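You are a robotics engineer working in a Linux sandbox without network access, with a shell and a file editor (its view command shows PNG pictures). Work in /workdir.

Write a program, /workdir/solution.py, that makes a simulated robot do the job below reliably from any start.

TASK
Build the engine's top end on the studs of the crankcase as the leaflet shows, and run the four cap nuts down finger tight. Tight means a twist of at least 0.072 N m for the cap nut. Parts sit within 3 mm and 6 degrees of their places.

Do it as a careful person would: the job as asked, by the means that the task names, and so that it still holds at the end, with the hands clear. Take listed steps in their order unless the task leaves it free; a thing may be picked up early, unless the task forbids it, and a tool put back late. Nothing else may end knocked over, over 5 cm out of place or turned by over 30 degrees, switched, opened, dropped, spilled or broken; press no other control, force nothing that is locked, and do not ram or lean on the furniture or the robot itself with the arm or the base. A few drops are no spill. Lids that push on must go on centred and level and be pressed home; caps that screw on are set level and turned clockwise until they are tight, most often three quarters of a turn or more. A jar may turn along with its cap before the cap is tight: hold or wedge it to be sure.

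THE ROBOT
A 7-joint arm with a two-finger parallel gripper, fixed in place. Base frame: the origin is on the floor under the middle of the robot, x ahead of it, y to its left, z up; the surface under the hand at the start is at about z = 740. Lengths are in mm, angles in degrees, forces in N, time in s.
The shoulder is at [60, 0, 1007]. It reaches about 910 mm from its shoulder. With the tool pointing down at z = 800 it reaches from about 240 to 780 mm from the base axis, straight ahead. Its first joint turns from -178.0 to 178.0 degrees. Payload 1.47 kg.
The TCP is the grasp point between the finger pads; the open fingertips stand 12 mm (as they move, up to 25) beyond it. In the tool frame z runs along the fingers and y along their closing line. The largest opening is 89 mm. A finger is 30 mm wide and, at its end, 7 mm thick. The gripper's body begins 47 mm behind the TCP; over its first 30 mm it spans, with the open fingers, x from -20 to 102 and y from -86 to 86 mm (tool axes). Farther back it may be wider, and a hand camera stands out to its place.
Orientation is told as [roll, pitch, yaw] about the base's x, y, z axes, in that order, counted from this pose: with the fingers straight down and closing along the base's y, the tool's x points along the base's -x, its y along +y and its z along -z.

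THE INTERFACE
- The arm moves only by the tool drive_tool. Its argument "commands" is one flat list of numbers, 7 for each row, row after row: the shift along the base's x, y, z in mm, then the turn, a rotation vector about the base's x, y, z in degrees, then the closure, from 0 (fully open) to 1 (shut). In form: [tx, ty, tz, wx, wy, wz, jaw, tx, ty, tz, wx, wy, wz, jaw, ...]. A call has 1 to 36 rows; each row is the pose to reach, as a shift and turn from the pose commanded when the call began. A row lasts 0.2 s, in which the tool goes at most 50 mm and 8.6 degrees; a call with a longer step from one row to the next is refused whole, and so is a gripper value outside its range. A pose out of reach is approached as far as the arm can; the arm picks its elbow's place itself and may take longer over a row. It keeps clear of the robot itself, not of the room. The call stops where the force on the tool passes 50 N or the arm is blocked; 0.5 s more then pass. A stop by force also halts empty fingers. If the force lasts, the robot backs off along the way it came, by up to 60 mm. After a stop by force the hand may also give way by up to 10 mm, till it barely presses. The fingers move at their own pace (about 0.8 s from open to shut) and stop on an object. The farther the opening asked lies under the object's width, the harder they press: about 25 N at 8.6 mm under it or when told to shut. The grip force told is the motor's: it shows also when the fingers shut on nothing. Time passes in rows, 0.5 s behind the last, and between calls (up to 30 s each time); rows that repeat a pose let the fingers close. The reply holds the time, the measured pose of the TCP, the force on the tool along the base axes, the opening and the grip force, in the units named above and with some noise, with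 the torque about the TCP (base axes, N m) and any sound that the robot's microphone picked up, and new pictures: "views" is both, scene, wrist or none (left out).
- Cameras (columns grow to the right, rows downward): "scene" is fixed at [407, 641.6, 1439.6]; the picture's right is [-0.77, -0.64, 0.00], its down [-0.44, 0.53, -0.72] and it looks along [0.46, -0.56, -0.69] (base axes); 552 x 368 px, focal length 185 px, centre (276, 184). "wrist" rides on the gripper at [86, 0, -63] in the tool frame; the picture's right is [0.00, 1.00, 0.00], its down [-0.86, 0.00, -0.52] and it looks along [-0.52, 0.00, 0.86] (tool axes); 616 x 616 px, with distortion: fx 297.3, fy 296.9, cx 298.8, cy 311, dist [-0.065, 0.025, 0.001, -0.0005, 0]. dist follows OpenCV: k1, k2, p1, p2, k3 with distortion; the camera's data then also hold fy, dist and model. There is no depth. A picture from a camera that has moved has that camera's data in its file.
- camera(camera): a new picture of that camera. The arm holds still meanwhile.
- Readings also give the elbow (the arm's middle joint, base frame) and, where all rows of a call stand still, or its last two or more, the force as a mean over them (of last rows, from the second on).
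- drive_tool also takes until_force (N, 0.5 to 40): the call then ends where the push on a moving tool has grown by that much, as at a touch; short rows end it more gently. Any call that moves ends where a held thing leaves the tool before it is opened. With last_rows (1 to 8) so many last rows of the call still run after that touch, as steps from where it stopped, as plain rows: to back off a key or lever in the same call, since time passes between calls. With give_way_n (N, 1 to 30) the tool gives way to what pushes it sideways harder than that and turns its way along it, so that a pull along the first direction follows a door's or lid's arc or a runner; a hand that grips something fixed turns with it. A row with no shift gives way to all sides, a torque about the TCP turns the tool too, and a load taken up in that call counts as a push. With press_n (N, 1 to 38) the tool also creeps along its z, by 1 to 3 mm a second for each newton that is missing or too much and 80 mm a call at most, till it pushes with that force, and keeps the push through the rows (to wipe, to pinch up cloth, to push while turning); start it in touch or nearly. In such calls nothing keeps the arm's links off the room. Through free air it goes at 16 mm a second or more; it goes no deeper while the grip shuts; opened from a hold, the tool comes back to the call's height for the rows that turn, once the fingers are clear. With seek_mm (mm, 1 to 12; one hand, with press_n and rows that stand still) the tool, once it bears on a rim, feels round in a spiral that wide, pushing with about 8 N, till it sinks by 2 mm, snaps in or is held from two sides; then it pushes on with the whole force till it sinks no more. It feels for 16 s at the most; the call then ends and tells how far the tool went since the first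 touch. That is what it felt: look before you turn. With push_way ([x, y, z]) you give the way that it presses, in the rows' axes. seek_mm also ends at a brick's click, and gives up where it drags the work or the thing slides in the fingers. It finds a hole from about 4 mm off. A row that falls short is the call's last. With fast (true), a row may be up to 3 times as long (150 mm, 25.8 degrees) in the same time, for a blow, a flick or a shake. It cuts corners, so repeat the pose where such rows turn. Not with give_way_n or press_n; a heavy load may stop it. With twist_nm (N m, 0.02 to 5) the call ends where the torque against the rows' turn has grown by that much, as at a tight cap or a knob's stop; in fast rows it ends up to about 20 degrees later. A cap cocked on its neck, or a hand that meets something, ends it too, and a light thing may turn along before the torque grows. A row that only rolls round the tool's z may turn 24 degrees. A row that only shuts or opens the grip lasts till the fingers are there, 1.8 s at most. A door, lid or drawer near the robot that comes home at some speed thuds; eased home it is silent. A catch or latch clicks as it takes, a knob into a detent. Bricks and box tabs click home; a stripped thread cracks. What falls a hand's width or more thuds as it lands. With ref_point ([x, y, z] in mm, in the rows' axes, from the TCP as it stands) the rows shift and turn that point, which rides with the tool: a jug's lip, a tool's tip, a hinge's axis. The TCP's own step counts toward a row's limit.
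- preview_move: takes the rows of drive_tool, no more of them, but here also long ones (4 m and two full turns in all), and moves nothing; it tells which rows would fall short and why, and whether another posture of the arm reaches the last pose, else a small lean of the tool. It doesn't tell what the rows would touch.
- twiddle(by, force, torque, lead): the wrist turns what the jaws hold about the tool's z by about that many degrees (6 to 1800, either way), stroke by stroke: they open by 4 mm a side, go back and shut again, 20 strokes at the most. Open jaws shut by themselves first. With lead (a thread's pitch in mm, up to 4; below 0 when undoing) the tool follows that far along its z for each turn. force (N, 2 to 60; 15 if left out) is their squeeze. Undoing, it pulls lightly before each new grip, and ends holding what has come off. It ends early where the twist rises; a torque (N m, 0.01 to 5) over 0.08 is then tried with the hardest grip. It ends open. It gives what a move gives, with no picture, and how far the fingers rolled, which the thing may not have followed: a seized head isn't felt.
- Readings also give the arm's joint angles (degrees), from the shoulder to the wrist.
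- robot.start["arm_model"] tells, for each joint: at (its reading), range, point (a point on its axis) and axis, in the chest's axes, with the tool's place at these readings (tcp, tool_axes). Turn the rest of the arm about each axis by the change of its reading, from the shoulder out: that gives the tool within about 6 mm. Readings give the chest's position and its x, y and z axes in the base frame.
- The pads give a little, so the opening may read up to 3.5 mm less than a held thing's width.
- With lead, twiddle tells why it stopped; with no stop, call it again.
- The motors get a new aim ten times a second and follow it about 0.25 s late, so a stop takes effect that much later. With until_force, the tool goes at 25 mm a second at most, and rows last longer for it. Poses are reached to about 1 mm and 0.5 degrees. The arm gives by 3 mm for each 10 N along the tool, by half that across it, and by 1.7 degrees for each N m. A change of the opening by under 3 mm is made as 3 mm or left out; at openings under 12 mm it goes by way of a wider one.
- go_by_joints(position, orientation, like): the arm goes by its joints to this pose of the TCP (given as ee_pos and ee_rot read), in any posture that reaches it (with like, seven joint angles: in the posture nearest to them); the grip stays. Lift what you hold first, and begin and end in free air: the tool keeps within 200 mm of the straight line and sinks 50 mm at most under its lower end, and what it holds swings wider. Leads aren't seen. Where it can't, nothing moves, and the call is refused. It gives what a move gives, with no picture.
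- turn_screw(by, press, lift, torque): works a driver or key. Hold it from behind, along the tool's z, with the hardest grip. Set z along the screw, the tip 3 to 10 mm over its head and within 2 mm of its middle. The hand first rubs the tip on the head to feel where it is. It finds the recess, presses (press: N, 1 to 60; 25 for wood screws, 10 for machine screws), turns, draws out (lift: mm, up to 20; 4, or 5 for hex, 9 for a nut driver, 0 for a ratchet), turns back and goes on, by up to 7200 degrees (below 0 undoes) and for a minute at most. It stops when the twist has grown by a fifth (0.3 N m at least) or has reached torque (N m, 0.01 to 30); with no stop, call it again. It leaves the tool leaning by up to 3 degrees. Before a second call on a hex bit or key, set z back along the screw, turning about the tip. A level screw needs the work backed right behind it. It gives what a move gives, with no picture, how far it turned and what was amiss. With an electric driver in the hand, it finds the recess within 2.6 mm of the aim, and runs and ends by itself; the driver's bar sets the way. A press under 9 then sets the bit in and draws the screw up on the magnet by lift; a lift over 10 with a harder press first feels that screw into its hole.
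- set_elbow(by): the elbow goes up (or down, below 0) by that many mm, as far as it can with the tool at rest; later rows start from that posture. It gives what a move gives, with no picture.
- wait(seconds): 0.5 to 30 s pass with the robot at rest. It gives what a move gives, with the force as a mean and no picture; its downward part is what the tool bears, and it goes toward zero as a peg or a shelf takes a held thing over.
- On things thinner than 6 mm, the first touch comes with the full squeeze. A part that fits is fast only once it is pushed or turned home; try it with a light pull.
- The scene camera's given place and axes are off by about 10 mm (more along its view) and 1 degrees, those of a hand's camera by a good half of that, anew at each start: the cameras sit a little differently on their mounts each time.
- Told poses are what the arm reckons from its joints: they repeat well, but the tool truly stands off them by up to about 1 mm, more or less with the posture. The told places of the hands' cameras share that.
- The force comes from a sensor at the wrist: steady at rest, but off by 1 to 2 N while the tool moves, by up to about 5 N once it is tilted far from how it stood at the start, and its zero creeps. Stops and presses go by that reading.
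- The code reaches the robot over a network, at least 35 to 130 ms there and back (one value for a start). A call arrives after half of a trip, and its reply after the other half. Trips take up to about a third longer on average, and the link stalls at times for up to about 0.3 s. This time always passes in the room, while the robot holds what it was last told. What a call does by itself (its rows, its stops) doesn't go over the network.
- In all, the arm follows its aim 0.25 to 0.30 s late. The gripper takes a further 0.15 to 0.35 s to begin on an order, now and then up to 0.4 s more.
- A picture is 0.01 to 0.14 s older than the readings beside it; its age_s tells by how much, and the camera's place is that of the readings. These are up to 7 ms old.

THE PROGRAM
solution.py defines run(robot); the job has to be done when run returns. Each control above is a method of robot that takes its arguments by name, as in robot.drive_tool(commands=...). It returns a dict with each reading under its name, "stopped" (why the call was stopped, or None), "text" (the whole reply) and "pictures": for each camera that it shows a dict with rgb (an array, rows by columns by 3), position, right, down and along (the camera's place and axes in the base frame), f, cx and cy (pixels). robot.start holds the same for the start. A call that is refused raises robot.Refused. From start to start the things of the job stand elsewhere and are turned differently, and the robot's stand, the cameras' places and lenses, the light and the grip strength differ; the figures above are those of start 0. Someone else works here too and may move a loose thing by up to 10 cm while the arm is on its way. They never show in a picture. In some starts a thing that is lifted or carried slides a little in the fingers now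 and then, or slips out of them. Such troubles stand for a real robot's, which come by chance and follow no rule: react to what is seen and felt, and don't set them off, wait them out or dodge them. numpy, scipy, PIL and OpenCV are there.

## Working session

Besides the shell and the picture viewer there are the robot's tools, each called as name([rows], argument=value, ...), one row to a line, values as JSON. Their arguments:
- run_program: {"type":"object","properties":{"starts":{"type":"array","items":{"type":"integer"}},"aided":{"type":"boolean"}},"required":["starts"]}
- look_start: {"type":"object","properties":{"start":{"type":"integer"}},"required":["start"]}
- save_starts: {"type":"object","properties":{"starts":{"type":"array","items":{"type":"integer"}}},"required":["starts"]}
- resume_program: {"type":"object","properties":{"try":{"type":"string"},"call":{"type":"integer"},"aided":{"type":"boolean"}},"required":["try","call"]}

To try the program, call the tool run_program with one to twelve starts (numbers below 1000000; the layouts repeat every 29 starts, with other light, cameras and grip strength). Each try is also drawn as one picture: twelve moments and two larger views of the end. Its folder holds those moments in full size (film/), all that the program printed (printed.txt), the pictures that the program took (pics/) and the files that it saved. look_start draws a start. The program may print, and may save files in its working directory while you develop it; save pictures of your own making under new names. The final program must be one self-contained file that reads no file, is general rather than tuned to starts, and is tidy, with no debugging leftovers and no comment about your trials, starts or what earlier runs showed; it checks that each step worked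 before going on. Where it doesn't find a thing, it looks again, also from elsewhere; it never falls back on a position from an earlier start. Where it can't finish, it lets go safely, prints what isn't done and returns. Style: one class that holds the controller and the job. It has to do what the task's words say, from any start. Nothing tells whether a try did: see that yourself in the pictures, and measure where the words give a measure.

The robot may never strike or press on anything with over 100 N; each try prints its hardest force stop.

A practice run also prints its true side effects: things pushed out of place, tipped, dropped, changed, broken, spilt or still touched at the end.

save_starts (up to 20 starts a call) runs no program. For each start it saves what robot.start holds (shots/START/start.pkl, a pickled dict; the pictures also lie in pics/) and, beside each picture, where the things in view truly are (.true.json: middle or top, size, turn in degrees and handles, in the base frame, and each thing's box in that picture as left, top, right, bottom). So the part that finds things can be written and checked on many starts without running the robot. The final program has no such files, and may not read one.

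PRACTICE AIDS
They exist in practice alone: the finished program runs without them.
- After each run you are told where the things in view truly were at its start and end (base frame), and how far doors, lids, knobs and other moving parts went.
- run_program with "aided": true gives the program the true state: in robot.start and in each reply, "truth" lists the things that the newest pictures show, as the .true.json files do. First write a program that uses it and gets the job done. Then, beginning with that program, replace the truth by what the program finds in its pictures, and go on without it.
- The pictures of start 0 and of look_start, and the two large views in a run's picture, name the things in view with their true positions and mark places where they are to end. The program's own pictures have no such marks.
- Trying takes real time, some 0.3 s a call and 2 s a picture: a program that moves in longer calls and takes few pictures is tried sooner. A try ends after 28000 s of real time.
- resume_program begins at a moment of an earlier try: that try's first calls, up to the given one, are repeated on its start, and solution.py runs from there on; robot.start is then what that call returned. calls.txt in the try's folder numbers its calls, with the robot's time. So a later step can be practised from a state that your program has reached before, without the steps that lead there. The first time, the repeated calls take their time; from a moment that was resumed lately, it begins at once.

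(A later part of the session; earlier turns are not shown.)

```bash
cd /workdir; cat src/00_head.py src/05_parts.py src/10_init.py
```

```text
"""Builds an engine's top end on the studs of its crankcase.

Lengths are in mm and angles in degrees. A pose is a 4 x 4 matrix. A part's frame
has its origin on the cylinder's axis in its top face, x away from the chain
tunnel and z up; the engine's frame is the same, on the crankcase's deck.
"""
import functools
import itertools

import cv2
import numpy as np
from scipy import fft
from scipy.optimize import least_squares
from scipy.spatial.transform import Rotation

UP = np.array([0.0, 0.0, 1.0])
TOOL_DOWN = np.diag([-1.0, 1.0, -1.0])
ON_ITS_SIDE = np.array([[0.0, 0.0, 1.0], [0.0, 1.0, 0.0], [-1.0, 0.0, 0.0]])
FULL_OPEN = 88.8
CAMERA_PITCH = 31.2


class Record:
    """A bundle of named values that equals only itself."""

    def __init__(self, **values):
        self.__dict__.update(values)


def unit(v):
    v = np.asarray(v, float)
    return v / np.maximum(np.linalg.norm(v, axis=-1, keepdims=True), 1e-9)


def spin(vector):
    """Rotation matrix of a rotation vector."""
    return cv2.Rodrigues(np.radians(np.asarray(vector, float)))[0]


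def turn_of(matrix):
    """Rotation vector of a rotation matrix."""
    return Rotation.from_matrix(matrix[:3, :3]).as_rotvec(degrees=True)


def pose(position=(0, 0, 0), rotation=None):
    result = np.eye(4)
    result[:3, 3] = position
    if rotation is not None:
        result[:3, :3] = rotation
    return result


def flat(x, y, z, yaw=0.0):
    return pose((x, y, z), spin((0, 0, yaw)))


def inverse(frame):
    return pose(-frame[:3, :3].T @ frame[:3, 3], frame[:3, :3].T)


def carry(frame, points):
    return np.asarray(points, float) @ frame[:3, :3].T + frame[:3, 3]


def shifted(frame, shift):
    return pose(frame[:3, 3] + shift, frame[:3, :3])


def gap(a, b):
    """Distance and angle between two poses."""
    return np.linalg.norm(b[:3, 3] - a[:3, 3]), np.linalg.norm(turn_of(b @ inverse(a)))


def blend(a, b, part):
    return pose(a[:3, 3] + part * (b[:3, 3] - a[:3, 3]), spin(part * turn_of(b @ inverse(a))) @ a[:3, :3])


def heading(vector):
    return np.degrees(np.arctan2(vector[1], vector[0]))


def bearing(angle):
    return np.array([np.cos(np.radians(angle)), np.sin(np.radians(angle)), 0.0])


def wrap(angle):
    return (angle + 180.0) % 360.0 - 180.0


def angle_between(a, b):
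    return np.degrees(np.arccos(np.clip(unit(a) @ unit(b), -1, 1)))


def attitude(side, lean=0.0, roll=0.0):
    """Tool axes with the camera toward the heading `side` and the hand leaning that way."""
    return spin((0, 0, side + 180)) @ spin((0, -lean, 0)) @ spin((roll, 0, 0)) @ TOOL_DOWN


def tip_reach(width):
    """How far the fingertips stand beyond the TCP; they move on an arc."""
    swing = 35.5 - (FULL_OPEN - width) / 2
    return np.sqrt(55.0 ** 2 - swing ** 2) - 30.0


def first(entry):
    return entry[0]


def climb(rate, values, moves, steps):
    """Raises rate(values) by trying each move at each step size; returns the rate and the values."""
    best = rate(values)
    for step in steps:
        for move in itertools.chain(*zip(moves, -moves)):
            while (score := rate(values + step * move)) > best:
                values, best = values + step * move, score
    return best, values


def disc(radius):
    x, y = np.mgrid[-int(radius):int(radius) + 1, -int(radius):int(radius) + 1]
    return (np.hypot(x, y) <= radius + 0.25).astype(np.uint8)


def peaks(score, radius, least):
    """Indices of the local maxima above a level, the highest first."""
    score = score.astype(np.float32)
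    tops = np.argwhere((score > least) & (score >= cv2.dilate(score, disc(radius))))
    return [tuple(top) for top in tops[np.argsort(-score[tuple(tops.T)])]]


def corners(low, high):
    return np.array(list(itertools.product(*zip(low, high))), float)


def hand_pieces(width):
    """The hand as hexahedra in the tool frame: four corners at each of two levels."""
    def prism(x0, y0, z0, x1, y1, z1):
        return np.array([[x, y, z] for xs, ys, z in ((x0, y0, z0), (x1, y1, z1))
                         for x in xs for y in ys], float)

    tip, half = tip_reach(width), width / 2
    finger = [prism((-15, 15), (half, half + 7), tip, (-15, 15), (half, half + 7), tip - 15),
              prism((-16, 16), (half, half + 10), tip - 15, (-16, 16), (half, half + 11), tip - 38),
              prism((-16, 16), (half + 2, half + 20), tip - 38, (-16, 16), (half + 2, half + 30), tip - 55),
              prism((-8, 8), (half + 5, half + 36), tip - 55, (-8, 8), (25, half + 42), tip - 80)]
    body = [prism((-20, 29), (-49, 49), -47, (-38, 38), (-45, 45), -150),
            prism((-58, -20), (-17, 17), -77, (-58, -20), (-17, 17), -116),
            prism((80, 100), (-20, 20), -52, (72, 110), (-20, 20), -75),
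            prism((60, 110), (-20, 20), -75, (30, 90), (-20, 20), -115)]
    return finger + [piece * (1, -1, 1) for piece in finger] + body


@functools.cache
def hand_points(width):
    """Points on the fingers and on the rest of the hand, close enough that no stud fits between them."""
    def skin(piece, spacing):
        piece = piece.reshape(2, 2, 2, 3)
        counts = [int(np.linalg.norm(np.diff(piece, axis=axis), axis=-1).max() / spacing) + 2 for axis in range(3)]
        a, b, c = (np.linspace((1, 0), (0, 1), count) for count in counts)
        outer = np.pad(np.zeros(np.subtract(counts, 2), bool), 1, constant_values=True)
        return np.einsum("ai,bj,ck,ijkn->abcn", a, b, c, piece)[outer]

    pieces = hand_pieces(width)
    return np.vstack([skin(piece, 4.5) for piece in pieces[:8]]), np.vstack([skin(piece, 7) for piece in pieces[8:]])


def stroke(vertices, z=0.0):
    """Points and tangents along a line of (x, y) vertices."""
    vertices = np.c_[vertices, np.full(len(vertices), z)]
    pieces = []
    for start, end in zip(vertices, vertices[1:]):
        count = int(np.linalg.norm(end - start) / 2.5) + 1
        parts = (np.arange(count)[:, None] + 0.5) / count
        pieces.append(np.c_[start + parts * (end - start), np.tile(unit(end - start), (count, 1))])
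    return np.vstack(pieces)


def ring(x, y, radius, z=0.0):
    angles = np.linspace(0, 2 * np.pi, int(2 * radius) + 12, endpoint=False)
    cos, sin, zero = np.cos(angles), np.sin(angles), np.zeros_like(angles)
    return np.c_[x + radius * cos, y + radius * sin, z + zero, -sin, cos, zero]


def both_sides(vertices, z=0.0):
    return [stroke(np.multiply(vertices, (1, side)), z) for side in (1, -1)]


def window(left, right, half):
    return both_sides([(left, 0), (left, half - 2), (left + 2, half), (right - 2, half), (right, half - 2), (right, 0)])


def box(left, right, half, top=0.0, y=0.0, depth=0.0):
    return corners((left, y - half, top - depth), (right, y + half, top))


def flat_part(name, height, lines, solids, tint=None):
    """A part known by the lines of its top face. A solid is a convex outline followed by its openings."""
    return Record(name=name, height=height, lines=np.vstack(lines), solids=solids, tint=tint, profile=None, least=0.5)


def turned_part(name, least, profile, rims):
    """A part known by its (z, radius) profile and the rims that show; its origin is on its axis."""
    profile = np.array(profile, float)
    cloud = np.vstack([ring(0, 0, radius, z) for z, radius in profile])[:, :3]
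    return Record(name=name, height=profile[-1, 0], lines=np.vstack([ring(0, 0, radius, z) for z, radius in rims]),
                  solids=[[cloud]], tint=None, profile=profile, least=least)


def gasket(name, height, openings, lines, tint):
    outlines = [np.vstack(outline)[:, :3] for outline in [RIM] + openings]
    return flat_part(name, height, RIM + WIDE_HOLES + sum(openings, lines), [outlines], tint)


DECK, PISTON_TOP, STUD_TIP = 100.0, 39.0, 153.5
STUDS = np.array([(28.0, 27.0), (-28.0, -27.0), (28.0, -27.0), (-28.0, 27.0)])
RIM = both_sides([(-63.1, 0), (-62.1, 23.8), (-58.2, 27.2), (-50.5, 28.1), (-43.4, 31), (-34.4, 36.3), (-15, 37.1),
                  (15, 37.1), (34.5, 35.9), (37.3, 32.4), (38.3, 0)])
TUNNEL = window(-55.7, -42.2, 20.6)
WIDE_HOLES = [ring(x, y, 5.1) for x, y in STUDS]
HOLES = [ring(x, y, 3.5) for x, y in STUDS]
BOSSES = [ring(x, y, 8.0) for x, y in STUDS]
RAILS = (-135, -89, -23, 23, 89, 135)

BASE_GASKET = gasket("base gasket", 1.0, [TUNNEL, [ring(0, 0, 28.2)]], [], (-0.35, 0.3))
FIRE_GASKET = gasket("fire ring gasket", 1.5, [TUNNEL, [ring(0, 0, 25.2)]], [ring(0, 0, 28.5)], (0.07, 0.05))
COVER_GASKET = gasket("cover gasket", 1.0, [window(-55.7, 28, 18.6)], [], (0.72, 0.75))
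BARREL = flat_part("barrel", 76.0, RIM + TUNNEL + WIDE_HOLES[:2] + HOLES[2:] + [ring(0, 0, 25.0)],
                   [[box(-63, 47.5, 46, depth=76)]])
HEAD = flat_part("head", 52.0,
                 RIM + HOLES + both_sides([(-56, 0), (-56, 16.7), (-54, 18.7), (-38, 18.7), (-38, 13)])
                 + both_sides([(-28, 13), (-28, 18.7), (16, 18.7), (16, 13)]) + both_sides([(27.7, 0), (27.7, 16)]),
                 [[box(-63, 47.5, 46, depth=52), box(-27, 15, 18.7)], [box(-27, 15, 18.7, -19.5)]])
COVER = flat_part("cover", 25.0,
                  [boss[np.abs(boss[:, 1]) > 22] for boss in BOSSES] + HOLES
                  + both_sides([(-58.4, 0), (-58.4, 21.5), (-35, 21.5)]) + both_sides([(-21, 21.5), (21, 21.5)])
                  + both_sides([(31.5, 0), (31.5, 19)]),
                  [[box(-63, 38, 37, -21, depth=4)], [box(-59, 32, 22)]] + [[boss[:, :3]] for boss in BOSSES])
BLOCK = flat_part("block", 12.0,
                  both_sides([(-145, 0), (-145, 42), (145, 42), (145, 0)])
                  + [ring(x, 20, 5.1) for x in (-128, -88, -48, -8)],
                  [[box(-145, 145, 42)]] + [[box(x - 5, x + 5, 3.5, 7, y)] for x in (62, 116) for y in (-11, 11)])
RACK = flat_part("rack", 12.0,
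                 [stroke([(side * 52, y - 4), (side * 66, y - 4), (side * 66, y + 4), (side * 52, y + 4)])
                  for y in RAILS for side in (-1, 1)]
                 + [stroke([(x, -130), (x, 130)], -6) for x in (-64, -54, 54, 64)],
                 [[box(-66, 66, 4, 0, y)] for y in RAILS] + [[box(x - 5, x + 5, 139, -5)] for x in (-59, 59)])
CRANKCASE = flat_part("crankcase", DECK, RIM + TUNNEL + [ring(0, 0, 25.0, PISTON_TOP)],
                      [[box(-98, 88, 72, 8 - DECK)], [box(-66, 54, 66, 36 - DECK)], [box(-68, 52, 55, -14)],
                       [box(-92, 72, 38, -14)], [box(-64, 39, 38)], [ring(0, 0, 25, PISTON_TOP)[:, :3]]]
                      + [[ring(x, y, 8, 14 - DECK)[:, :3]] for x in (-86, 76) for y in (-60, 60)]
                      + [[ring(x, y, 3, STUD_TIP)[:, :3]] for x, y in STUDS])
DOWEL = turned_part("dowel", 0.35, [(0, 5), (16, 5)], [(0, 5), (16, 5), (16, 3.4), (0, 3.4)])
NUT = turned_part("cap nut", 0.5, [(0, 7.7), (1.5, 7.7), (1.5, 6.5), (9.5, 6.5), (9.5, 6), (10.5, 6), (12.8, 5.55),
                              (14.7, 4.25), (16, 2.3), (16.5, 0.3)], [(0, 7.7), (1.5, 7.7), (9.5, 6.5)])
CAMSHAFT = turned_part("camshaft", 0.35, [(-39, 15.5), (-34, 15.5), (-34, 7), (-23, 7), (-23, 13), (-15, 13), (-15, 7),
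                                    (-5, 7), (-5, 10), (5, 10), (5, 7), (13, 7), (13, 10), (23, 10), (23, 7), (31, 7),
                                    (31, 13), (39, 13)],
                       [(-39, 15.5), (-34, 15.5), (-23, 13), (-15, 13), (-5, 10), (5, 10), (13, 10), (23, 10),
                        (31, 13), (39, 13)])
NUT_LYING = 98.0
LEAFLET_LEAN, LEAFLET_HEIGHT = 26.0, 270.0
MARGINS = (1, 3, 6, 10, 16, 24)
BOWL = np.vstack([ring(0, 0, np.sin(angle), -np.cos(angle))[:, :3] for angle in np.radians([10, 30, 50, 70, 90])])
JOINT_RESERVE = np.array([[10], [10], [10], [18], [15], [10], [18]])
CRUISE = 310.0
AREA = np.array([560, 460])
GASKETS = (BASE_GASKET, FIRE_GASKET, COVER_GASKET)


class TopEndBuilder:
    """The controller and the job."""

    def __init__(self, robot):
        self.robot = robot
        start = robot.start
        self.read(start)
        self.jaw = 0.0
        self.aim = self.tool
        model = start["arm_model"]
        chest = np.array(start["chest position"])
        self.arm = Record(at=np.array(model["at"]), limits=np.array(model["range"]),
                          points=np.array(model["point"]) + chest, axes=unit(model["axis"]),
                          tool=self.tool.copy())
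        self.shoulder = self.arm.points[0]
        self.mount = None
        self.bench = 740.0
        self.engine = None
```

```bash
cd /workdir; cat src/20_motion.py src/30_camera.py src/40_edges.py
```

```text
    # ------------------------------------------------------------------ kinematics

    def forward(self, joints):
        """The tool's pose, and each joint's point and axis."""
        rotation, shift, points, axes = np.eye(3), np.zeros(3), [], []
        for point, axis, angle in zip(self.arm.points, self.arm.axes, joints - self.arm.at):
            points.append(rotation @ point + shift)
            axes.append(rotation @ axis)
            rotation = rotation @ spin(axis * angle)
            shift = points[-1] - rotation @ point
        return pose(shift, rotation) @ self.arm.tool, np.array(points), np.array(axes)

    def solve(self, goal, seed=None):
        """Elbow-up joint angles for a tool pose, or None."""
        wrist = carry(goal, (0, 0, -247)) - self.shoulder
        if np.linalg.norm(wrist) > 722:
            return None
        if seed is None:
            azimuth = heading(wrist)
            seed = [azimuth, 10, 0, 100, 0, 80, wrap(azimuth - heading(goal[:3, 1]) - 90)]
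        joints = np.array(seed, float)
        ease = np.array([1, 1, 0.05, 1, 1, 1, 1])
        for _ in range(25):
            tool, points, axes = self.forward(joints)
            error = np.r_[(goal[:3, 3] - tool[:3, 3]) / 300, np.radians(turn_of(goal @ inverse(tool)))]
            if np.abs(error).max() < 1e-3:
                break
            jacobian = np.vstack([np.cross(axes, tool[:3, 3] - points).T / 300, axes.T]) * ease
            step = ease * (jacobian.T @ np.linalg.solve(jacobian @ jacobian.T + 2e-4 * np.eye(6), error))
            joints += np.degrees(step * min(1.0, 0.5 / np.abs(step).max()))
        else:
            return None
        return joints

    def posture(self, goal, seed=None, spare=1.0):
        """Joint angles for a pose that keep so much of the usual reserve from their limits, or None."""
        joints = self.solve(goal, seed)
        if joints is None:
            return None
        low, high = (self.arm.limits + spare * JOINT_RESERVE * (1, -1)).T
        return joints if np.all((low < joints) & (joints < high)) and joints[5] > 12 * spare else None

    # ------------------------------------------------------------------ moving

    def read(self, reply):
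        rotation = Rotation.from_euler("xyz", reply["ee_rot"], degrees=True).as_matrix()
        self.tool = pose(reply["ee_pos"], rotation @ TOOL_DOWN)
        self.joints = np.array(reply["joint angles"], float)
        self.force = np.array(reply.get("mean force", reply["wrist_force"]), float)
        self.width = reply["gripper_width"]
        self.reply = reply
        return reply

    def drive(self, rows, **options):
        commands = [float(value) for row in rows for value in (*row, self.jaw)]
        return self.read(self.robot.drive_tool(commands=commands, **options))

    def pause(self, rows=1, **options):
        return self.drive(np.zeros((rows, 6)), **options)

    def swing(self, goal, joints):
        angles = Rotation.from_matrix(goal[:3, :3] @ TOOL_DOWN).as_euler("xyz", degrees=True)
        reply = self.read(self.robot.go_by_joints(position=goal[:3, 3].tolist(), orientation=angles.tolist(),
                                                  like=joints.tolist()))
        self.aim = self.tool if reply["stopped"] else goal

    def follow(self, path, **options):
        """Drives through poses, one to a row; False if a stop ended it."""
        for first in range(0, len(path), 36):
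            poses = path[first:first + 36]
            rows = [np.r_[goal[:3, 3] - self.aim[:3, 3], turn_of(goal @ inverse(self.aim))] for goal in poses]
            if self.drive(rows, **options)["stopped"]:
                self.aim = self.tool
                return False
            self.aim = poses[-1]
        return True

    def glide(self, goal, pace=30.0, **options):
        """A straight move of `pace` mm a row at the most."""
        length, angle = gap(self.aim, goal)
        count = int(max(length / pace, angle / min(7.5, pace / 3))) + 1
        return self.follow([blend(self.aim, goal, part / count) for part in range(1, count + 1)], **options)

    def settle(self, goal, pace=30.0):
        """A straight move through free air, corrected for what the arm gives under its load."""
        for _ in range(4):
            if not self.glide(goal, pace):
                return False
            length, angle = gap(self.tool, goal)
            if length < 0.6 and angle < 0.35:
                break
            self.aim = blend(self.aim, self.tool, 1.0 if length > 1.3 else 0.5)
        return length < 2

    def set_width(self, width):
        self.jaw = float(np.clip(1 - width / FULL_OPEN, 0, 1))
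        self.pause()
        self.pause(2)

    # ------------------------------------------------------------------ the hand camera

    def snap(self):
        """A picture from the hand, at rest."""
        picture = self.pause(views="wrist")["pictures"]["wrist"]
        told = np.array([picture["right"], picture["down"], picture["along"]]).T
        told = Rotation.from_matrix(told).as_matrix()
        if self.mount is None:
            self.mount = pose(told.T @ (picture["position"] - self.tool[:3, 3]))
            self.told_axes = self.tool[:3, :3].T @ told
        lens = np.array([[picture["f"], 0, picture["cx"]], [0, picture["fy"], picture["cy"]], [0, 0, 1]])
        view = Record(rgb=np.ascontiguousarray(picture["rgb"]), lens=lens, dist=np.array(picture["dist"], float),
                      told=pose(self.tool[:3, 3], told), tool=self.tool.copy(), width=self.width)
        return self.develop(view)

    def develop(self, view):
        """Sets the camera's true pose, the colours as log ratios (red to green, green to blue), and the
        mask of what the hand doesn't hide."""
        view.eye = view.told @ self.mount
        view.soft = cv2.GaussianBlur(np.sqrt(view.rgb.astype(np.float32) + 4), (0, 0), 0.7)
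        view.light = 2 * np.log(view.soft.mean(-1))
        view.tint = -np.diff(np.log(view.soft ** 2), axis=-1)
        view.brass = np.clip((view.tint[..., 1] - np.maximum(np.abs(view.tint[..., 0]), 0.2) - 0.15) / 0.2, 0, 1)
        view.clear = np.ones(view.rgb.shape[:2], np.uint8)
        weights = np.linspace(0, 1, 6)[:, None, None, None]
        for piece in hand_pieces(view.width)[:9]:
            points = (weights * piece[:, None] + (1 - weights) * piece[None]).reshape(-1, 3)
            local = carry(inverse(view.eye) @ view.tool, points)
            ahead = np.hypot(local[:, 0], local[:, 1]) < 2.2 * local[:, 2]
            if ahead.sum() > 2:
                pixels = self.project(view, carry(view.tool, points[ahead]))
                cv2.fillConvexPoly(view.clear, cv2.convexHull(np.round(pixels).astype(np.int32)), 0)
        view.clear[[0, -1]] = view.clear[:, [0, -1]] = 0
        view.clear = cv2.erode(view.clear, np.ones((5, 5), np.uint8))
        return view

    @staticmethod
    def project(view, points):
        local = carry(inverse(view.eye), points)
        depth = np.maximum(local[..., 2], 0.3 * np.hypot(local[..., 0], local[..., 1]) + 1e-6)
        x, y = local[..., 0] / depth, local[..., 1] / depth
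        k1, k2, p1, p2, k3 = view.dist
        r = x * x + y * y
        gain = 1 + r * (k1 + r * (k2 + r * k3))
        u = x * gain + 2 * p1 * x * y + p2 * (r + 2 * x * x)
        v = y * gain + 2 * p2 * x * y + p1 * (r + 2 * y * y)
        return np.stack([u * view.lens[0, 0] + view.lens[0, 2], v * view.lens[1, 1] + view.lens[1, 2]], -1)

    @staticmethod
    def sight_lines(view, pixels):
        """Directions in the camera's frame, with a depth of one."""
        pixels = np.asarray(pixels, float).reshape(-1, 1, 2)
        plane = cv2.undistortPointsIter(pixels, view.lens, view.dist, None, None, (3, 20, 1e-8))[:, 0]
        return np.c_[plane, np.ones(len(plane))]

    @staticmethod
    def sample(image, pixels, mode=cv2.INTER_LINEAR):
        flat_pixels = np.asarray(pixels, np.float32).reshape(-1, 2)
        count = len(flat_pixels)
        padded = np.resize(flat_pixels, (count // 512 + 1, 512, 2))
        values = cv2.remap(image, padded, None, mode)
        return values.reshape(-1, *image.shape[2:])[:count].reshape(*np.shape(pixels)[:-1], *image.shape[2:])

    @staticmethod
    def lattice(frame, half_x, half_y, step):
        """Points of a level grid round a frame's origin: rows along y, columns along x."""
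        x, y = np.meshgrid(np.arange(-half_x, half_x + step / 2, step), np.arange(-half_y, half_y + step / 2, step))
        return carry(frame, np.stack([x, y, np.zeros_like(x)], -1))

    def rectify(self, view, points, layer="rgb"):
        """A layer of the picture at the points, and where it shows them."""
        pixels = self.project(view, points)
        return self.sample(getattr(view, layer), pixels), self.sample(view.clear, pixels, cv2.INTER_NEAREST) > 0

    def calibrate(self, views):
        """Finds how the camera truly sits on the hand from features that the pictures share."""
        sift, matcher = cv2.SIFT_create(1500, contrastThreshold=0.015, enable_precise_upscale=True), cv2.BFMatcher()
        features = []
        for view in views:
            mask = cv2.erode(view.clear, np.ones((51, 51), np.uint8))
            spots, marks = sift.detectAndCompute(cv2.cvtColor(view.rgb, cv2.COLOR_RGB2GRAY), mask)
            features.append((self.sight_lines(view, [spot.pt for spot in spots]), marks))
        pairs, lines = [], []
        for i, j in itertools.combinations(range(len(views)), 2):
            for best, second in matcher.knnMatch(features[i][1], features[j][1], k=2):
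                if best.distance < 0.7 * second.distance:
                    pairs.append((i, j))
                    lines.append((features[i][0][best.queryIdx], features[j][0][best.trainIdx]))
        pairs, lines = np.array(pairs), unit(lines)
        told, mount = np.array([view.told for view in views]), self.mount

        def misses(change, chosen):
            eyes = (told @ mount @ pose(change[:3], spin(change[3:])))[pairs[chosen]]
            rays = np.einsum("nkij,nkj->nki", eyes[..., :3, :3], lines[chosen])
            base = eyes[:, 1, :3, 3] - eyes[:, 0, :3, 3]
            normals = np.cross(base[:, None], rays)
            return 300 * np.sum(rays[:, 0] * normals[:, 1], -1) / np.sqrt(np.sum(normals ** 2, (1, 2)) + 1e-6)

        change = np.zeros(6)
        for gate, scale in ((30, 4), (6, 1), (2, 0.4)):
            chosen = np.abs(misses(change, slice(None))) < gate
            change = least_squares(misses, change, args=(chosen,), loss="cauchy", f_scale=scale).x
        self.mount = mount @ pose(change[:3], spin(change[3:]))
        for view in views:
            self.develop(view)
        return np.sum(np.abs(misses(change, slice(None))) < 1)

    def camera_pose(self, eye, side, tilt):
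        """The tool pose that puts the camera at `eye`, looking away from `side`, `tilt` off the vertical."""
        rotation = attitude(side, tilt - CAMERA_PITCH)
        return pose(eye - rotation @ self.told_axes @ self.mount[:3, 3], rotation)

    # ------------------------------------------------------------------ fitting outlines to pictures

    def nearest_edges(self, view, points, tangents, reach):
        """For each outline point: the edge's pixel across the outline, its normal and its weight."""
        pixels = self.project(view, points)
        along = unit(self.project(view, points + 0.5 * tangents) - pixels)
        normals = along[:, ::-1] * (1, -1)
        offsets = np.arange(-reach - 1, reach + 1.1, 0.5)
        probes = pixels[:, None] + offsets[:, None] * normals[:, None]
        profile = sum(self.sample(view.soft, probes + side * along[:, None]) for side in (-1, 0, 1)) / 3
        slope = np.linalg.norm(profile[:, 2:] - profile[:, :-2], axis=-1)
        before, here, after = slope[:, :-2], slope[:, 1:-1], slope[:, 2:]
        peaks = np.where((here >= before) & (here > after), here, 0)
        best = np.argmax(peaks * np.exp(-(offsets[2:-2] / reach) ** 2), 1)
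        before, here, after, peak = (a[np.arange(len(best)), best] for a in (before, here, after, peaks))
        found = offsets[2:-2][best] + 0.25 * (after - before) / np.maximum(2 * here - before - after, 1e-6) * (peak > 0)
        visible = self.sample(view.clear, probes[:, [0, -1]], cv2.INTER_NEAREST).all(1)
        weights = visible * peak ** 2 / (peak ** 2 + 0.15 ** 2)
        return pixels + found[:, None] * normals, normals, weights, visible

    def fit(self, views, outline, slack, reaches):
        """Adjusts values, from zero, until outline(values, view) lies on the pictures' edges.

        `slack` tells how far each value may be off. Returns the values and the
        share of the visible outline that lies on an edge.
        """
        slack = np.array(slack, float)
        values, share = np.zeros(len(slack)), 0.0
        for reach in reaches:
            rows, misses, weights, shown = [], [], [], 0
            for view in views:
                points, tangents = outline(values, view)
                targets, normals, weight, visible = self.nearest_edges(view, points, tangents, reach)
                pixels = self.project(view, points)
                rows.append(np.stack([np.sum((self.project(view, outline(values + step, view)[0]) - pixels) * normals, 1)
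                                      for step in 0.01 * np.diag(slack)], 1) / 0.01)
                misses.append(np.sum((targets - pixels) * normals, 1))
                weights.append(weight)
                shown += visible.sum()
            rows, misses, weights = np.vstack(rows), np.concatenate(misses), np.concatenate(weights)
            change = np.zeros(len(values))
            for scale in np.array([1, 0.6, 0.4, 0.25, 0.25, 0.25]) * reach:
                trust = weights / (1 + ((misses - rows @ change) / scale) ** 2) ** 2
                normal = rows.T @ (rows * trust[:, None]) + np.eye(len(values))
                change = np.linalg.solve(normal, rows.T @ (trust * misses) - values / slack)
            values = values + change * slack
            share = np.sum(weights * (np.abs(misses - rows @ change) < 1)) / max(shown, 20)
        return values, share

    @staticmethod
    def lines_of(part, eye):
        """Points and tangents of the lines that a part shows to an eye, all in the part's frame."""
        if part.profile is None:
            return part.lines
        lines = [part.lines]
        for (z0, r0), (z1, r1) in zip(part.profile, part.profile[1:]):
            if z1 > z0:
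                count = int((z1 - z0) / 1.2) + 1
                parts = (np.arange(count) + 0.5) / count
                z, radius, slope = z0 + parts * (z1 - z0), r0 + parts * (r1 - r0), (r1 - r0) / (z1 - z0)
                cosine = (radius + slope * (eye[2] - z)) / np.hypot(eye[0], eye[1])
                z, radius, cosine = (a[np.abs(cosine) < 1] for a in (z, radius, cosine))
                for side in (-1, 1):
                    angle = np.arctan2(eye[1], eye[0]) + side * np.arccos(cosine)
                    points = np.c_[radius * np.cos(angle), radius * np.sin(angle), z]
                    normals = np.c_[np.cos(angle), np.sin(angle), np.full(len(z), -slope)]
                    lines.append(np.c_[points, unit(np.cross(normals, eye - points))])
        lines = np.vstack(lines)
        probes = lines[:, None, :3] + np.arange(1.0, 30, 1.5)[:, None] * unit(eye - lines[:, :3])[:, None]
        inside = np.hypot(probes[..., 0], probes[..., 1]) + 0.1 < np.interp(probes[..., 2], *part.profile.T, 0, 0)
        return lines[~inside.any(1)]

    def fit_part(self, views, part, guess, slack, reaches=(8, 5, 3, 2, 2), axes=None):
        """The part's pose near a guess, and the share of its outline that the pictures bear out.

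        `slack` holds three shifts and three turns along `axes`, the base's if none are given.
        """
        axes = np.eye(3) if axes is None else axes[:3, :3]
        lines = {id(view): self.lines_of(part, carry(inverse(guess), view.eye[:3, 3])) for view in views}

        def placed(values):
            return pose(guess[:3, 3] + axes @ values[:3], spin(axes @ values[3:]) @ guess[:3, :3])

        def outline(values, view):
            frame, own = placed(values), lines[id(view)]
            return carry(frame, own[:, :3]), own[:, 3:] @ frame[:3, :3].T

        values, share = self.fit(views, outline, slack, reaches)
        return placed(values), share
```

```bash
cd /workdir; cat src/45_relief.py src/50_finding.py
```

```text
    # ------------------------------------------------------------------ the relief of the bench

    def cells(self, points):
        """Column and row in the relief, which has a cell for each square millimetre."""
        return carry(inverse(self.area), points)[..., :2] + AREA

    def lookup(self, relief, points):
        cells = np.clip(np.round(self.cells(points)).astype(int), 0, 2 * AREA)
        return relief[cells[..., 1], cells[..., 0]]

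    def relief(self, without=()):
        """The height of whatever stands at each place."""
        heights = self.ground.copy()
        for thing in self.things:
            if thing in without:
                continue
            for solid in thing.part.solids:
                clouds = [carry(thing.pose, cloud) for cloud in solid]
                outlines = [cv2.convexHull(np.round(16 * self.cells(cloud)).astype(np.int32)) for cloud in clouds]
                left, low, width, height = np.array(cv2.boundingRect(outlines[0])) // 16 + (0, 0, 2, 2)
                patch = heights[max(low, 0):max(low + height, 0), max(left, 0):max(left + width, 0)]
                if patch.size:
                    outlines = [outline - 16 * np.int32([max(left, 0), max(low, 0)]) for outline in outlines]
                    top = cv2.fillPoly(np.zeros_like(patch), outlines, clouds[0][:, 2].max(), shift=4)
                    np.maximum(patch, top, out=patch)
        return heights

    def in_sight(self, relief, eye, points):
        """Whether nothing in the relief stands between the eye and each point."""
        rays = points[..., None, :] + np.arange(12, 200, 8.0)[:, None] * unit(eye - points)[..., None, :]
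        return np.all(self.lookup(relief, rays) < rays[..., 2], -1)

    def chart_clutter(self, views):
        """Enters all that is neither bare bench nor a known thing: the leaflets, far off, and low clutter."""
        grid = self.lattice(self.area, *AREA, 4)
        bare = np.zeros(grid.shape[:2], np.uint8)
        for view in views:
            tint, seen = self.rectify(view, grid, "tint")
            bare += seen & (tint[..., 0] < 0.5 * tint[..., 1] - 0.13)
        bare = cv2.morphologyEx((bare > 1).astype(np.uint8), cv2.MORPH_OPEN, disc(1))
        wide = cv2.morphologyEx(bare, cv2.MORPH_OPEN, disc(3))
        top = cv2.fillConvexPoly(np.zeros_like(bare), cv2.convexHull(cv2.findNonZero(wide)), 1)
        self.ground[:] = self.bench
        known = cv2.dilate((self.lookup(self.relief(), grid) > self.bench).astype(np.uint8), disc(3))
        clutter = cv2.morphologyEx(top * (1 - bare) * (1 - known), cv2.MORPH_OPEN, disc(2))
        far = cv2.morphologyEx((1 - bare) * (1 - known), cv2.MORPH_OPEN, disc(8))
        far[:(AREA[1] + 150) // 4] = 0
        slope = np.cumsum(np.maximum.accumulate(far, 0), 0) * 4 / np.tan(np.radians(LEAFLET_LEAN))
        heights = np.maximum(22.0 * clutter, np.minimum(slope, LEAFLET_HEIGHT))
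        self.ground[:] = self.bench + cv2.resize(heights, self.ground.shape[::-1], interpolation=cv2.INTER_NEAREST)
        self.bench_top = cv2.resize(top, self.ground.shape[::-1], interpolation=cv2.INTER_NEAREST)

    def chart(self, without=()):
        """The relief, widened by each of the margins."""
        layers = [self.relief(without)]
        for growth in np.diff(MARGINS, prepend=0):
            layers.append(cv2.dilate(layers[-1], disc(growth)))
        return layers[1:]

    def leeway(self, chart, tool, width, level, joints=None, load=None):
        """How far the hand could sink before it comes too near to anything; wider margins at a higher level."""
        fingers, body = hand_points(round(width))
        groups = [(carry(tool, fingers), level, 0.5), (carry(tool, body), level + 1, MARGINS[level + 1])]
        if load is not None:
            groups.append((carry(tool, load), level + 1, 0.0))
        if joints is not None:
            _, points, axes = self.forward(joints)
            balls = [(carry(tool, (0, 0, z)), 41) for z in (-175, -210, -245, -280)] + [(points[5], 55)]
            balls += [(points[5] - length * axes[4], 48) for length in range(45, 280, 45)]
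            groups.append((np.vstack([centre + radius * BOWL for centre, radius in balls]), max(level + 2, 3), 8.0))
        return min(np.min(points[:, 2] - self.lookup(chart[layer], points)) - under for points, layer, under in groups)

    # ------------------------------------------------------------------ finding things

    def showing(self, views, point, relief, most=4):
        """The views that show a point best."""
        good = [view for view in views if self.rectify(view, point[None])[1][0]
                and self.in_sight(relief, view.eye[:3, 3], point + 8 * UP)]
        return sorted(good, key=lambda view: np.linalg.norm(view.eye[:3, 3] - point))[:most]

    def zone_grid(self, zone, level, step):
        return self.lattice(shifted(zone.frame, level * UP), *zone.half, step)

    def blend_views(self, views, grid, relief, layer, measure=lambda image: image):
        """The mean of a measure of the views' layer over a grid; the steeper a view, the more it counts."""
        total, count, coarse = 0, 1e-3, grid[::4, ::4]
        for view in views:
            image, seen = self.rectify(view, grid, layer)
            eye = view.eye[:3, 3]
            weight = unit(eye - coarse)[..., 2] ** 6 * (0.02 + self.in_sight(relief, eye, coarse))
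            weight = cv2.resize(weight, seen.shape[::-1]) * cv2.erode(seen.astype(np.uint8), disc(3))
            total, count = total + weight * measure(image), count + weight
        return total / count

    def spot_flat(self, views, zone, relief, part):
        """Looks for the lines of a part's top face among the edges seen at that height."""
        def directions(image):
            doubled = np.sum((cv2.Sobel(image, -1, 1, 0) + 1j * cv2.Sobel(image, -1, 0, 1)) ** 2, -1)
            return doubled / (np.abs(doubled) + 8)

        grid = self.zone_grid(zone, part.height + (RACK.height if part.tint else 0), 2)
        field = self.blend_views(views, grid, relief, "soft", directions)
        field = cv2.GaussianBlur(field.real, (0, 0), 0.7) + 1j * cv2.GaussianBlur(field.imag, (0, 0), 0.7)
        size = [fft.next_fast_len(length + 80) for length in field.shape]
        spectrum = fft.fft2(field.astype(np.complex64), size)
        points, tangents = part.lines[:, 0] + 1j * part.lines[:, 1], part.lines[:, 3] + 1j * part.lines[:, 4]
        best, yaws = np.zeros(field.shape), np.zeros(field.shape)
        for yaw in np.arange(0, 360, 240 / np.abs(points).max()):
            turn = np.exp(1j * np.radians(yaw))
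            pattern, cells = np.zeros(size, np.complex64), np.round(points * turn / 2)
            np.add.at(pattern, (cells.imag.astype(int), cells.real.astype(int)), -(tangents * turn) ** 2 / len(points))
            score = fft.ifft2(spectrum * fft.fft2(pattern).conj()).real[:len(field), :field.shape[1]]
            yaws[score > best] = yaw
            best = np.maximum(best, score)
        return [(best[top], pose(grid[top], zone.frame[:3, :3]) @ flat(0, 0, 0, yaws[top]))
                for top in peaks(best, 8, 0.08)[:5]]

    def spot_nuts(self, views, zone, relief):
        """Looks for small patches of brass."""
        guesses = []
        for level in (7, 19):
            grid = self.zone_grid(zone, level, 2)
            brass = self.blend_views(views, grid, relief, "brass")
            score = cv2.GaussianBlur(brass, (0, 0), 1.5) - 2 * cv2.GaussianBlur(brass, (0, 0), 7)
            guesses += [(score[top], pose(grid[top] - 7 * UP)) for top in peaks(score, 5, 0.1)]
        return guesses

    def spot_dowels(self, views, zone, relief):
        """Looks for a bright rim round a dark bore, a dowel's height over whatever can bear it."""
        def rims(light):
            around = np.sort([np.roll(light, step, (0, 1)) for step in np.int32(ring(0, 0, 4.2)[::2, :2].round())], 0)
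            return np.clip(around[1] - cv2.blur(light, (3, 3)), 0, 0.6)

        guesses = []
        for level in (0, 8, 12.5):
            grid = self.zone_grid(zone, level + DOWEL.height, 1)
            bears = np.abs(self.lookup(relief, grid) - self.bench - level) < 3
            score = self.blend_views(views, grid, relief, "light", rims) * cv2.dilate(bears.astype(np.uint8), disc(2))
            guesses += [(score[top], pose(grid[top] - DOWEL.height * UP)) for top in peaks(score, 6, 0.06)]
        return guesses

    def spot_camshaft(self, views, zone, relief):
        """Looks for its four bright bands and its black sprocket."""
        spots = [[(x, y, 0) for x in CAMSHAFT.profile[:, 0].reshape(-1, 2).mean(1)] for y in (-5, 0, 5)]
        guesses = []
        for level in (23, 33):
            grid = self.zone_grid(zone, level, 1.5)
            light = cv2.blur(self.blend_views(views, grid, relief, "light"), (2, 2))
            best, yaws = np.zeros(light.shape), np.zeros(light.shape)
            for yaw in range(0, 360, 6):
                steps = np.int32(np.round(carry(flat(0, 0, 0, yaw), spots) / 1.5))
                score = self.banding(np.mean([[np.roll(light, -step[1::-1], (0, 1)) for step in row]
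                                              for row in steps], 0))
                yaws[score > best] = yaw
                best = np.maximum(best, score)
            best *= self.lookup(relief, grid) < self.bench + 20
            guesses += [(best[top], pose(grid[top] - 8 * UP, zone.frame[:3, :3] @ spin((0, 0, yaws[top])) @ ON_ITS_SIDE))
                        for top in peaks(best, 8, 0.05)]
        return guesses

    @staticmethod
    def banding(levels):
        """How much the camshaft's bands stand out, from the light on each of its nine sections."""
        bands, gaps = levels[2::2], levels[1::2]
        steps = np.minimum(bands - gaps, np.concatenate([bands[:-1] - gaps[1:], bands[-1:] - gaps[-1:]]))
        return np.minimum(0.5 * (bands.min(0) - levels[0]), steps.min(0) + steps.mean(0))

    def contrast(self, views, part, frame):
        """How clearly a dowel's bore or the camshaft's bands show."""
        def light(view, points):
            return self.rectify(view, carry(frame, points), "light")[0]

        results = []
        for view in views:
            eye = carry(inverse(frame), view.eye[:3, 3])
            if part is DOWEL:
                rim, bore = (light(view, ring(0, 0, radius, DOWEL.height * (eye[2] > 0))[:, :3]) for radius in (4.2, 1))
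                results.append(0.5 * (np.percentile(rim, 25) - bore.mean()))
            else:
                z, radius = part.profile.reshape(-1, 2, 2).mean(1).T
                levels = np.array([light(view, np.c_[np.outer(radius, bearing(heading(eye) + turn)[:2]), z])
                                   for turn in range(-50, 51, 20)])
                results.append(self.banding(np.r_[np.sort(levels[:, 0])[1], levels[:, 1:].mean(0)]))
        return np.percentile(results, 70)

    def tint_of(self, views, frame):
        """The colour of a gasket's two long sides."""
        spots = carry(frame, [(x, y, 0) for x in range(-14, 15, 4) for y in (-33, 33)])
        samples = [tint[seen] for tint, seen in (self.rectify(view, spots, "tint") for view in views)]
        return np.median(np.vstack(samples + [np.zeros((1, 2))]), 0)

    def weigh(self, views, part, guess, relief):
        """A thing fitted near a guess; its score tells how well the pictures bear it out."""
        if part is NUT:
            return self.weigh_nut(views, guess, relief)
        if part is DOWEL:
            frame, score = self.fit_part(views, part, guess, (2, 2, 0.7, 2, 2, 2), (3, 2, 2))
        else:
            slack = (3, 3, 4, 8, 8, 4) if part is CAMSHAFT else (3, 3, 1.5, 1, 1, 4)
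            frame, score = self.fit_part(views, part, guess, slack)
        if part.tint and np.linalg.norm(self.tint_of(views, frame) - part.tint) > 0.25:
            score = 0.0
        if part.profile is not None:
            score *= np.clip(self.contrast(views, part, frame) / 0.25, 0, 1)
        return Record(part=part, pose=frame, score=score)

    def weigh_nut(self, views, guess, relief):
        """Tries the ways a nut can stand or lie round the guess's middle against the brass in the pictures."""
        middle = carry(guess, (0, 0, 7))
        overlap = self.brass_overlap(views, middle)
        supports = self.lookup(relief, middle + ring(0, 0, 4)[:, :3])

        def placed(tilt, values):
            rotation = spin((0, 0, 8 * values[3])) @ spin((0, tilt, 0))
            return pose(middle + values[:3] - 7 * rotation[:, 2], rotation)

        def tried(tilt, values, steps):
            def rate(trial):
                foot = middle[2] + trial[2] - (9.5 if tilt == 180 else 7)
                return overlap(placed(tilt, trial)) - 0.012 * np.abs(foot - supports).min()

            return *climb(rate, values, np.eye(4)[:4 if tilt == NUT_LYING else 3], steps), tilt

        centred = tried(0, np.zeros(4), (3, 1.5))[1]
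        lying = max((tried(NUT_LYING, centred + (0, 0, 0, yaw / 8), (1,)) for yaw in range(0, 360, 45)), key=first)[1]
        score, values, tilt = max((tried(tilt, values, (1, 0.5, 0.5, 0.25))
                                   for tilt, values in ((0, centred), (180, centred), (NUT_LYING, lying))), key=first)
        return Record(part=NUT, pose=placed(tilt, values), score=score)

    def brass_overlap(self, views, middle):
        """A function that tells how well a nut at a pose covers the brass that is seen round a point."""
        cloud = NUT.solids[0][0]
        pieces = [cloud[cloud[:, 2] < 2], cloud[np.hypot(cloud[:, 0], cloud[:, 1]) < 7]]
        patches = []
        for view in views:
            centre = self.project(view, middle)
            step = view.lens[0, 0] / carry(inverse(view.eye), middle)[2] / 2
            pixels = centre + step * np.moveaxis(np.mgrid[-36:37, -36:37][::-1], 0, -1)
            patches.append((view, centre, step, self.sample(view.brass, pixels),
                            self.sample(view.clear, pixels, cv2.INTER_NEAREST)))

        def overlap(frame):
            shared, either = 0, 1e-6
            for view, centre, step, brass, seen in patches:
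                shape = np.zeros(brass.shape, np.uint8)
                for piece in pieces:
                    pixels = (self.project(view, carry(frame, piece)) - centre) / step + 36
                    cv2.fillConvexPoly(shape, cv2.convexHull(np.int32(16 * pixels + 0.5)), 255, cv2.LINE_AA, 4)
                shared += np.sum(seen * np.minimum(shape / 255, brass))
                either += np.sum(seen * np.maximum(shape / 255, brass))
            return shared / either

        return overlap

    def detect(self, views, part, zone, count=1):
        """Up to `count` things of a kind in a zone, besides the known ones."""
        relief, found = self.relief(), []
        if part.profile is None:
            guesses = self.spot_flat(views, zone, relief, part)
        else:
            spot = self.spot_nuts if part is NUT else self.spot_dowels if part is DOWEL else self.spot_camshaft
            guesses = spot(views, zone, relief)
        for promise, guess in sorted(guesses, key=first, reverse=True)[:14]:
            near = self.showing(views, self.middle(part, guess), relief)
            if len(near) > 1:
                thing = self.weigh(near, part, guess, relief)
                found.append((thing.score + promise / 2, thing))
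        chosen = []
        for _, thing in sorted(found, key=first, reverse=True):
            others = [self.middle(part, other.pose) for other in chosen + self.things if other.part is part]
            apart = all(np.linalg.norm((self.middle(part, thing.pose) - other)[:2]) > 11 for other in others)
            if apart and thing.score > part.least:
                chosen.append(thing)
        return chosen[:count]

    @staticmethod
    def middle(part, frame):
        return carry(frame, (0, 0, 0 if part.profile is None else part.profile[[0, -1], 0].mean()))
```

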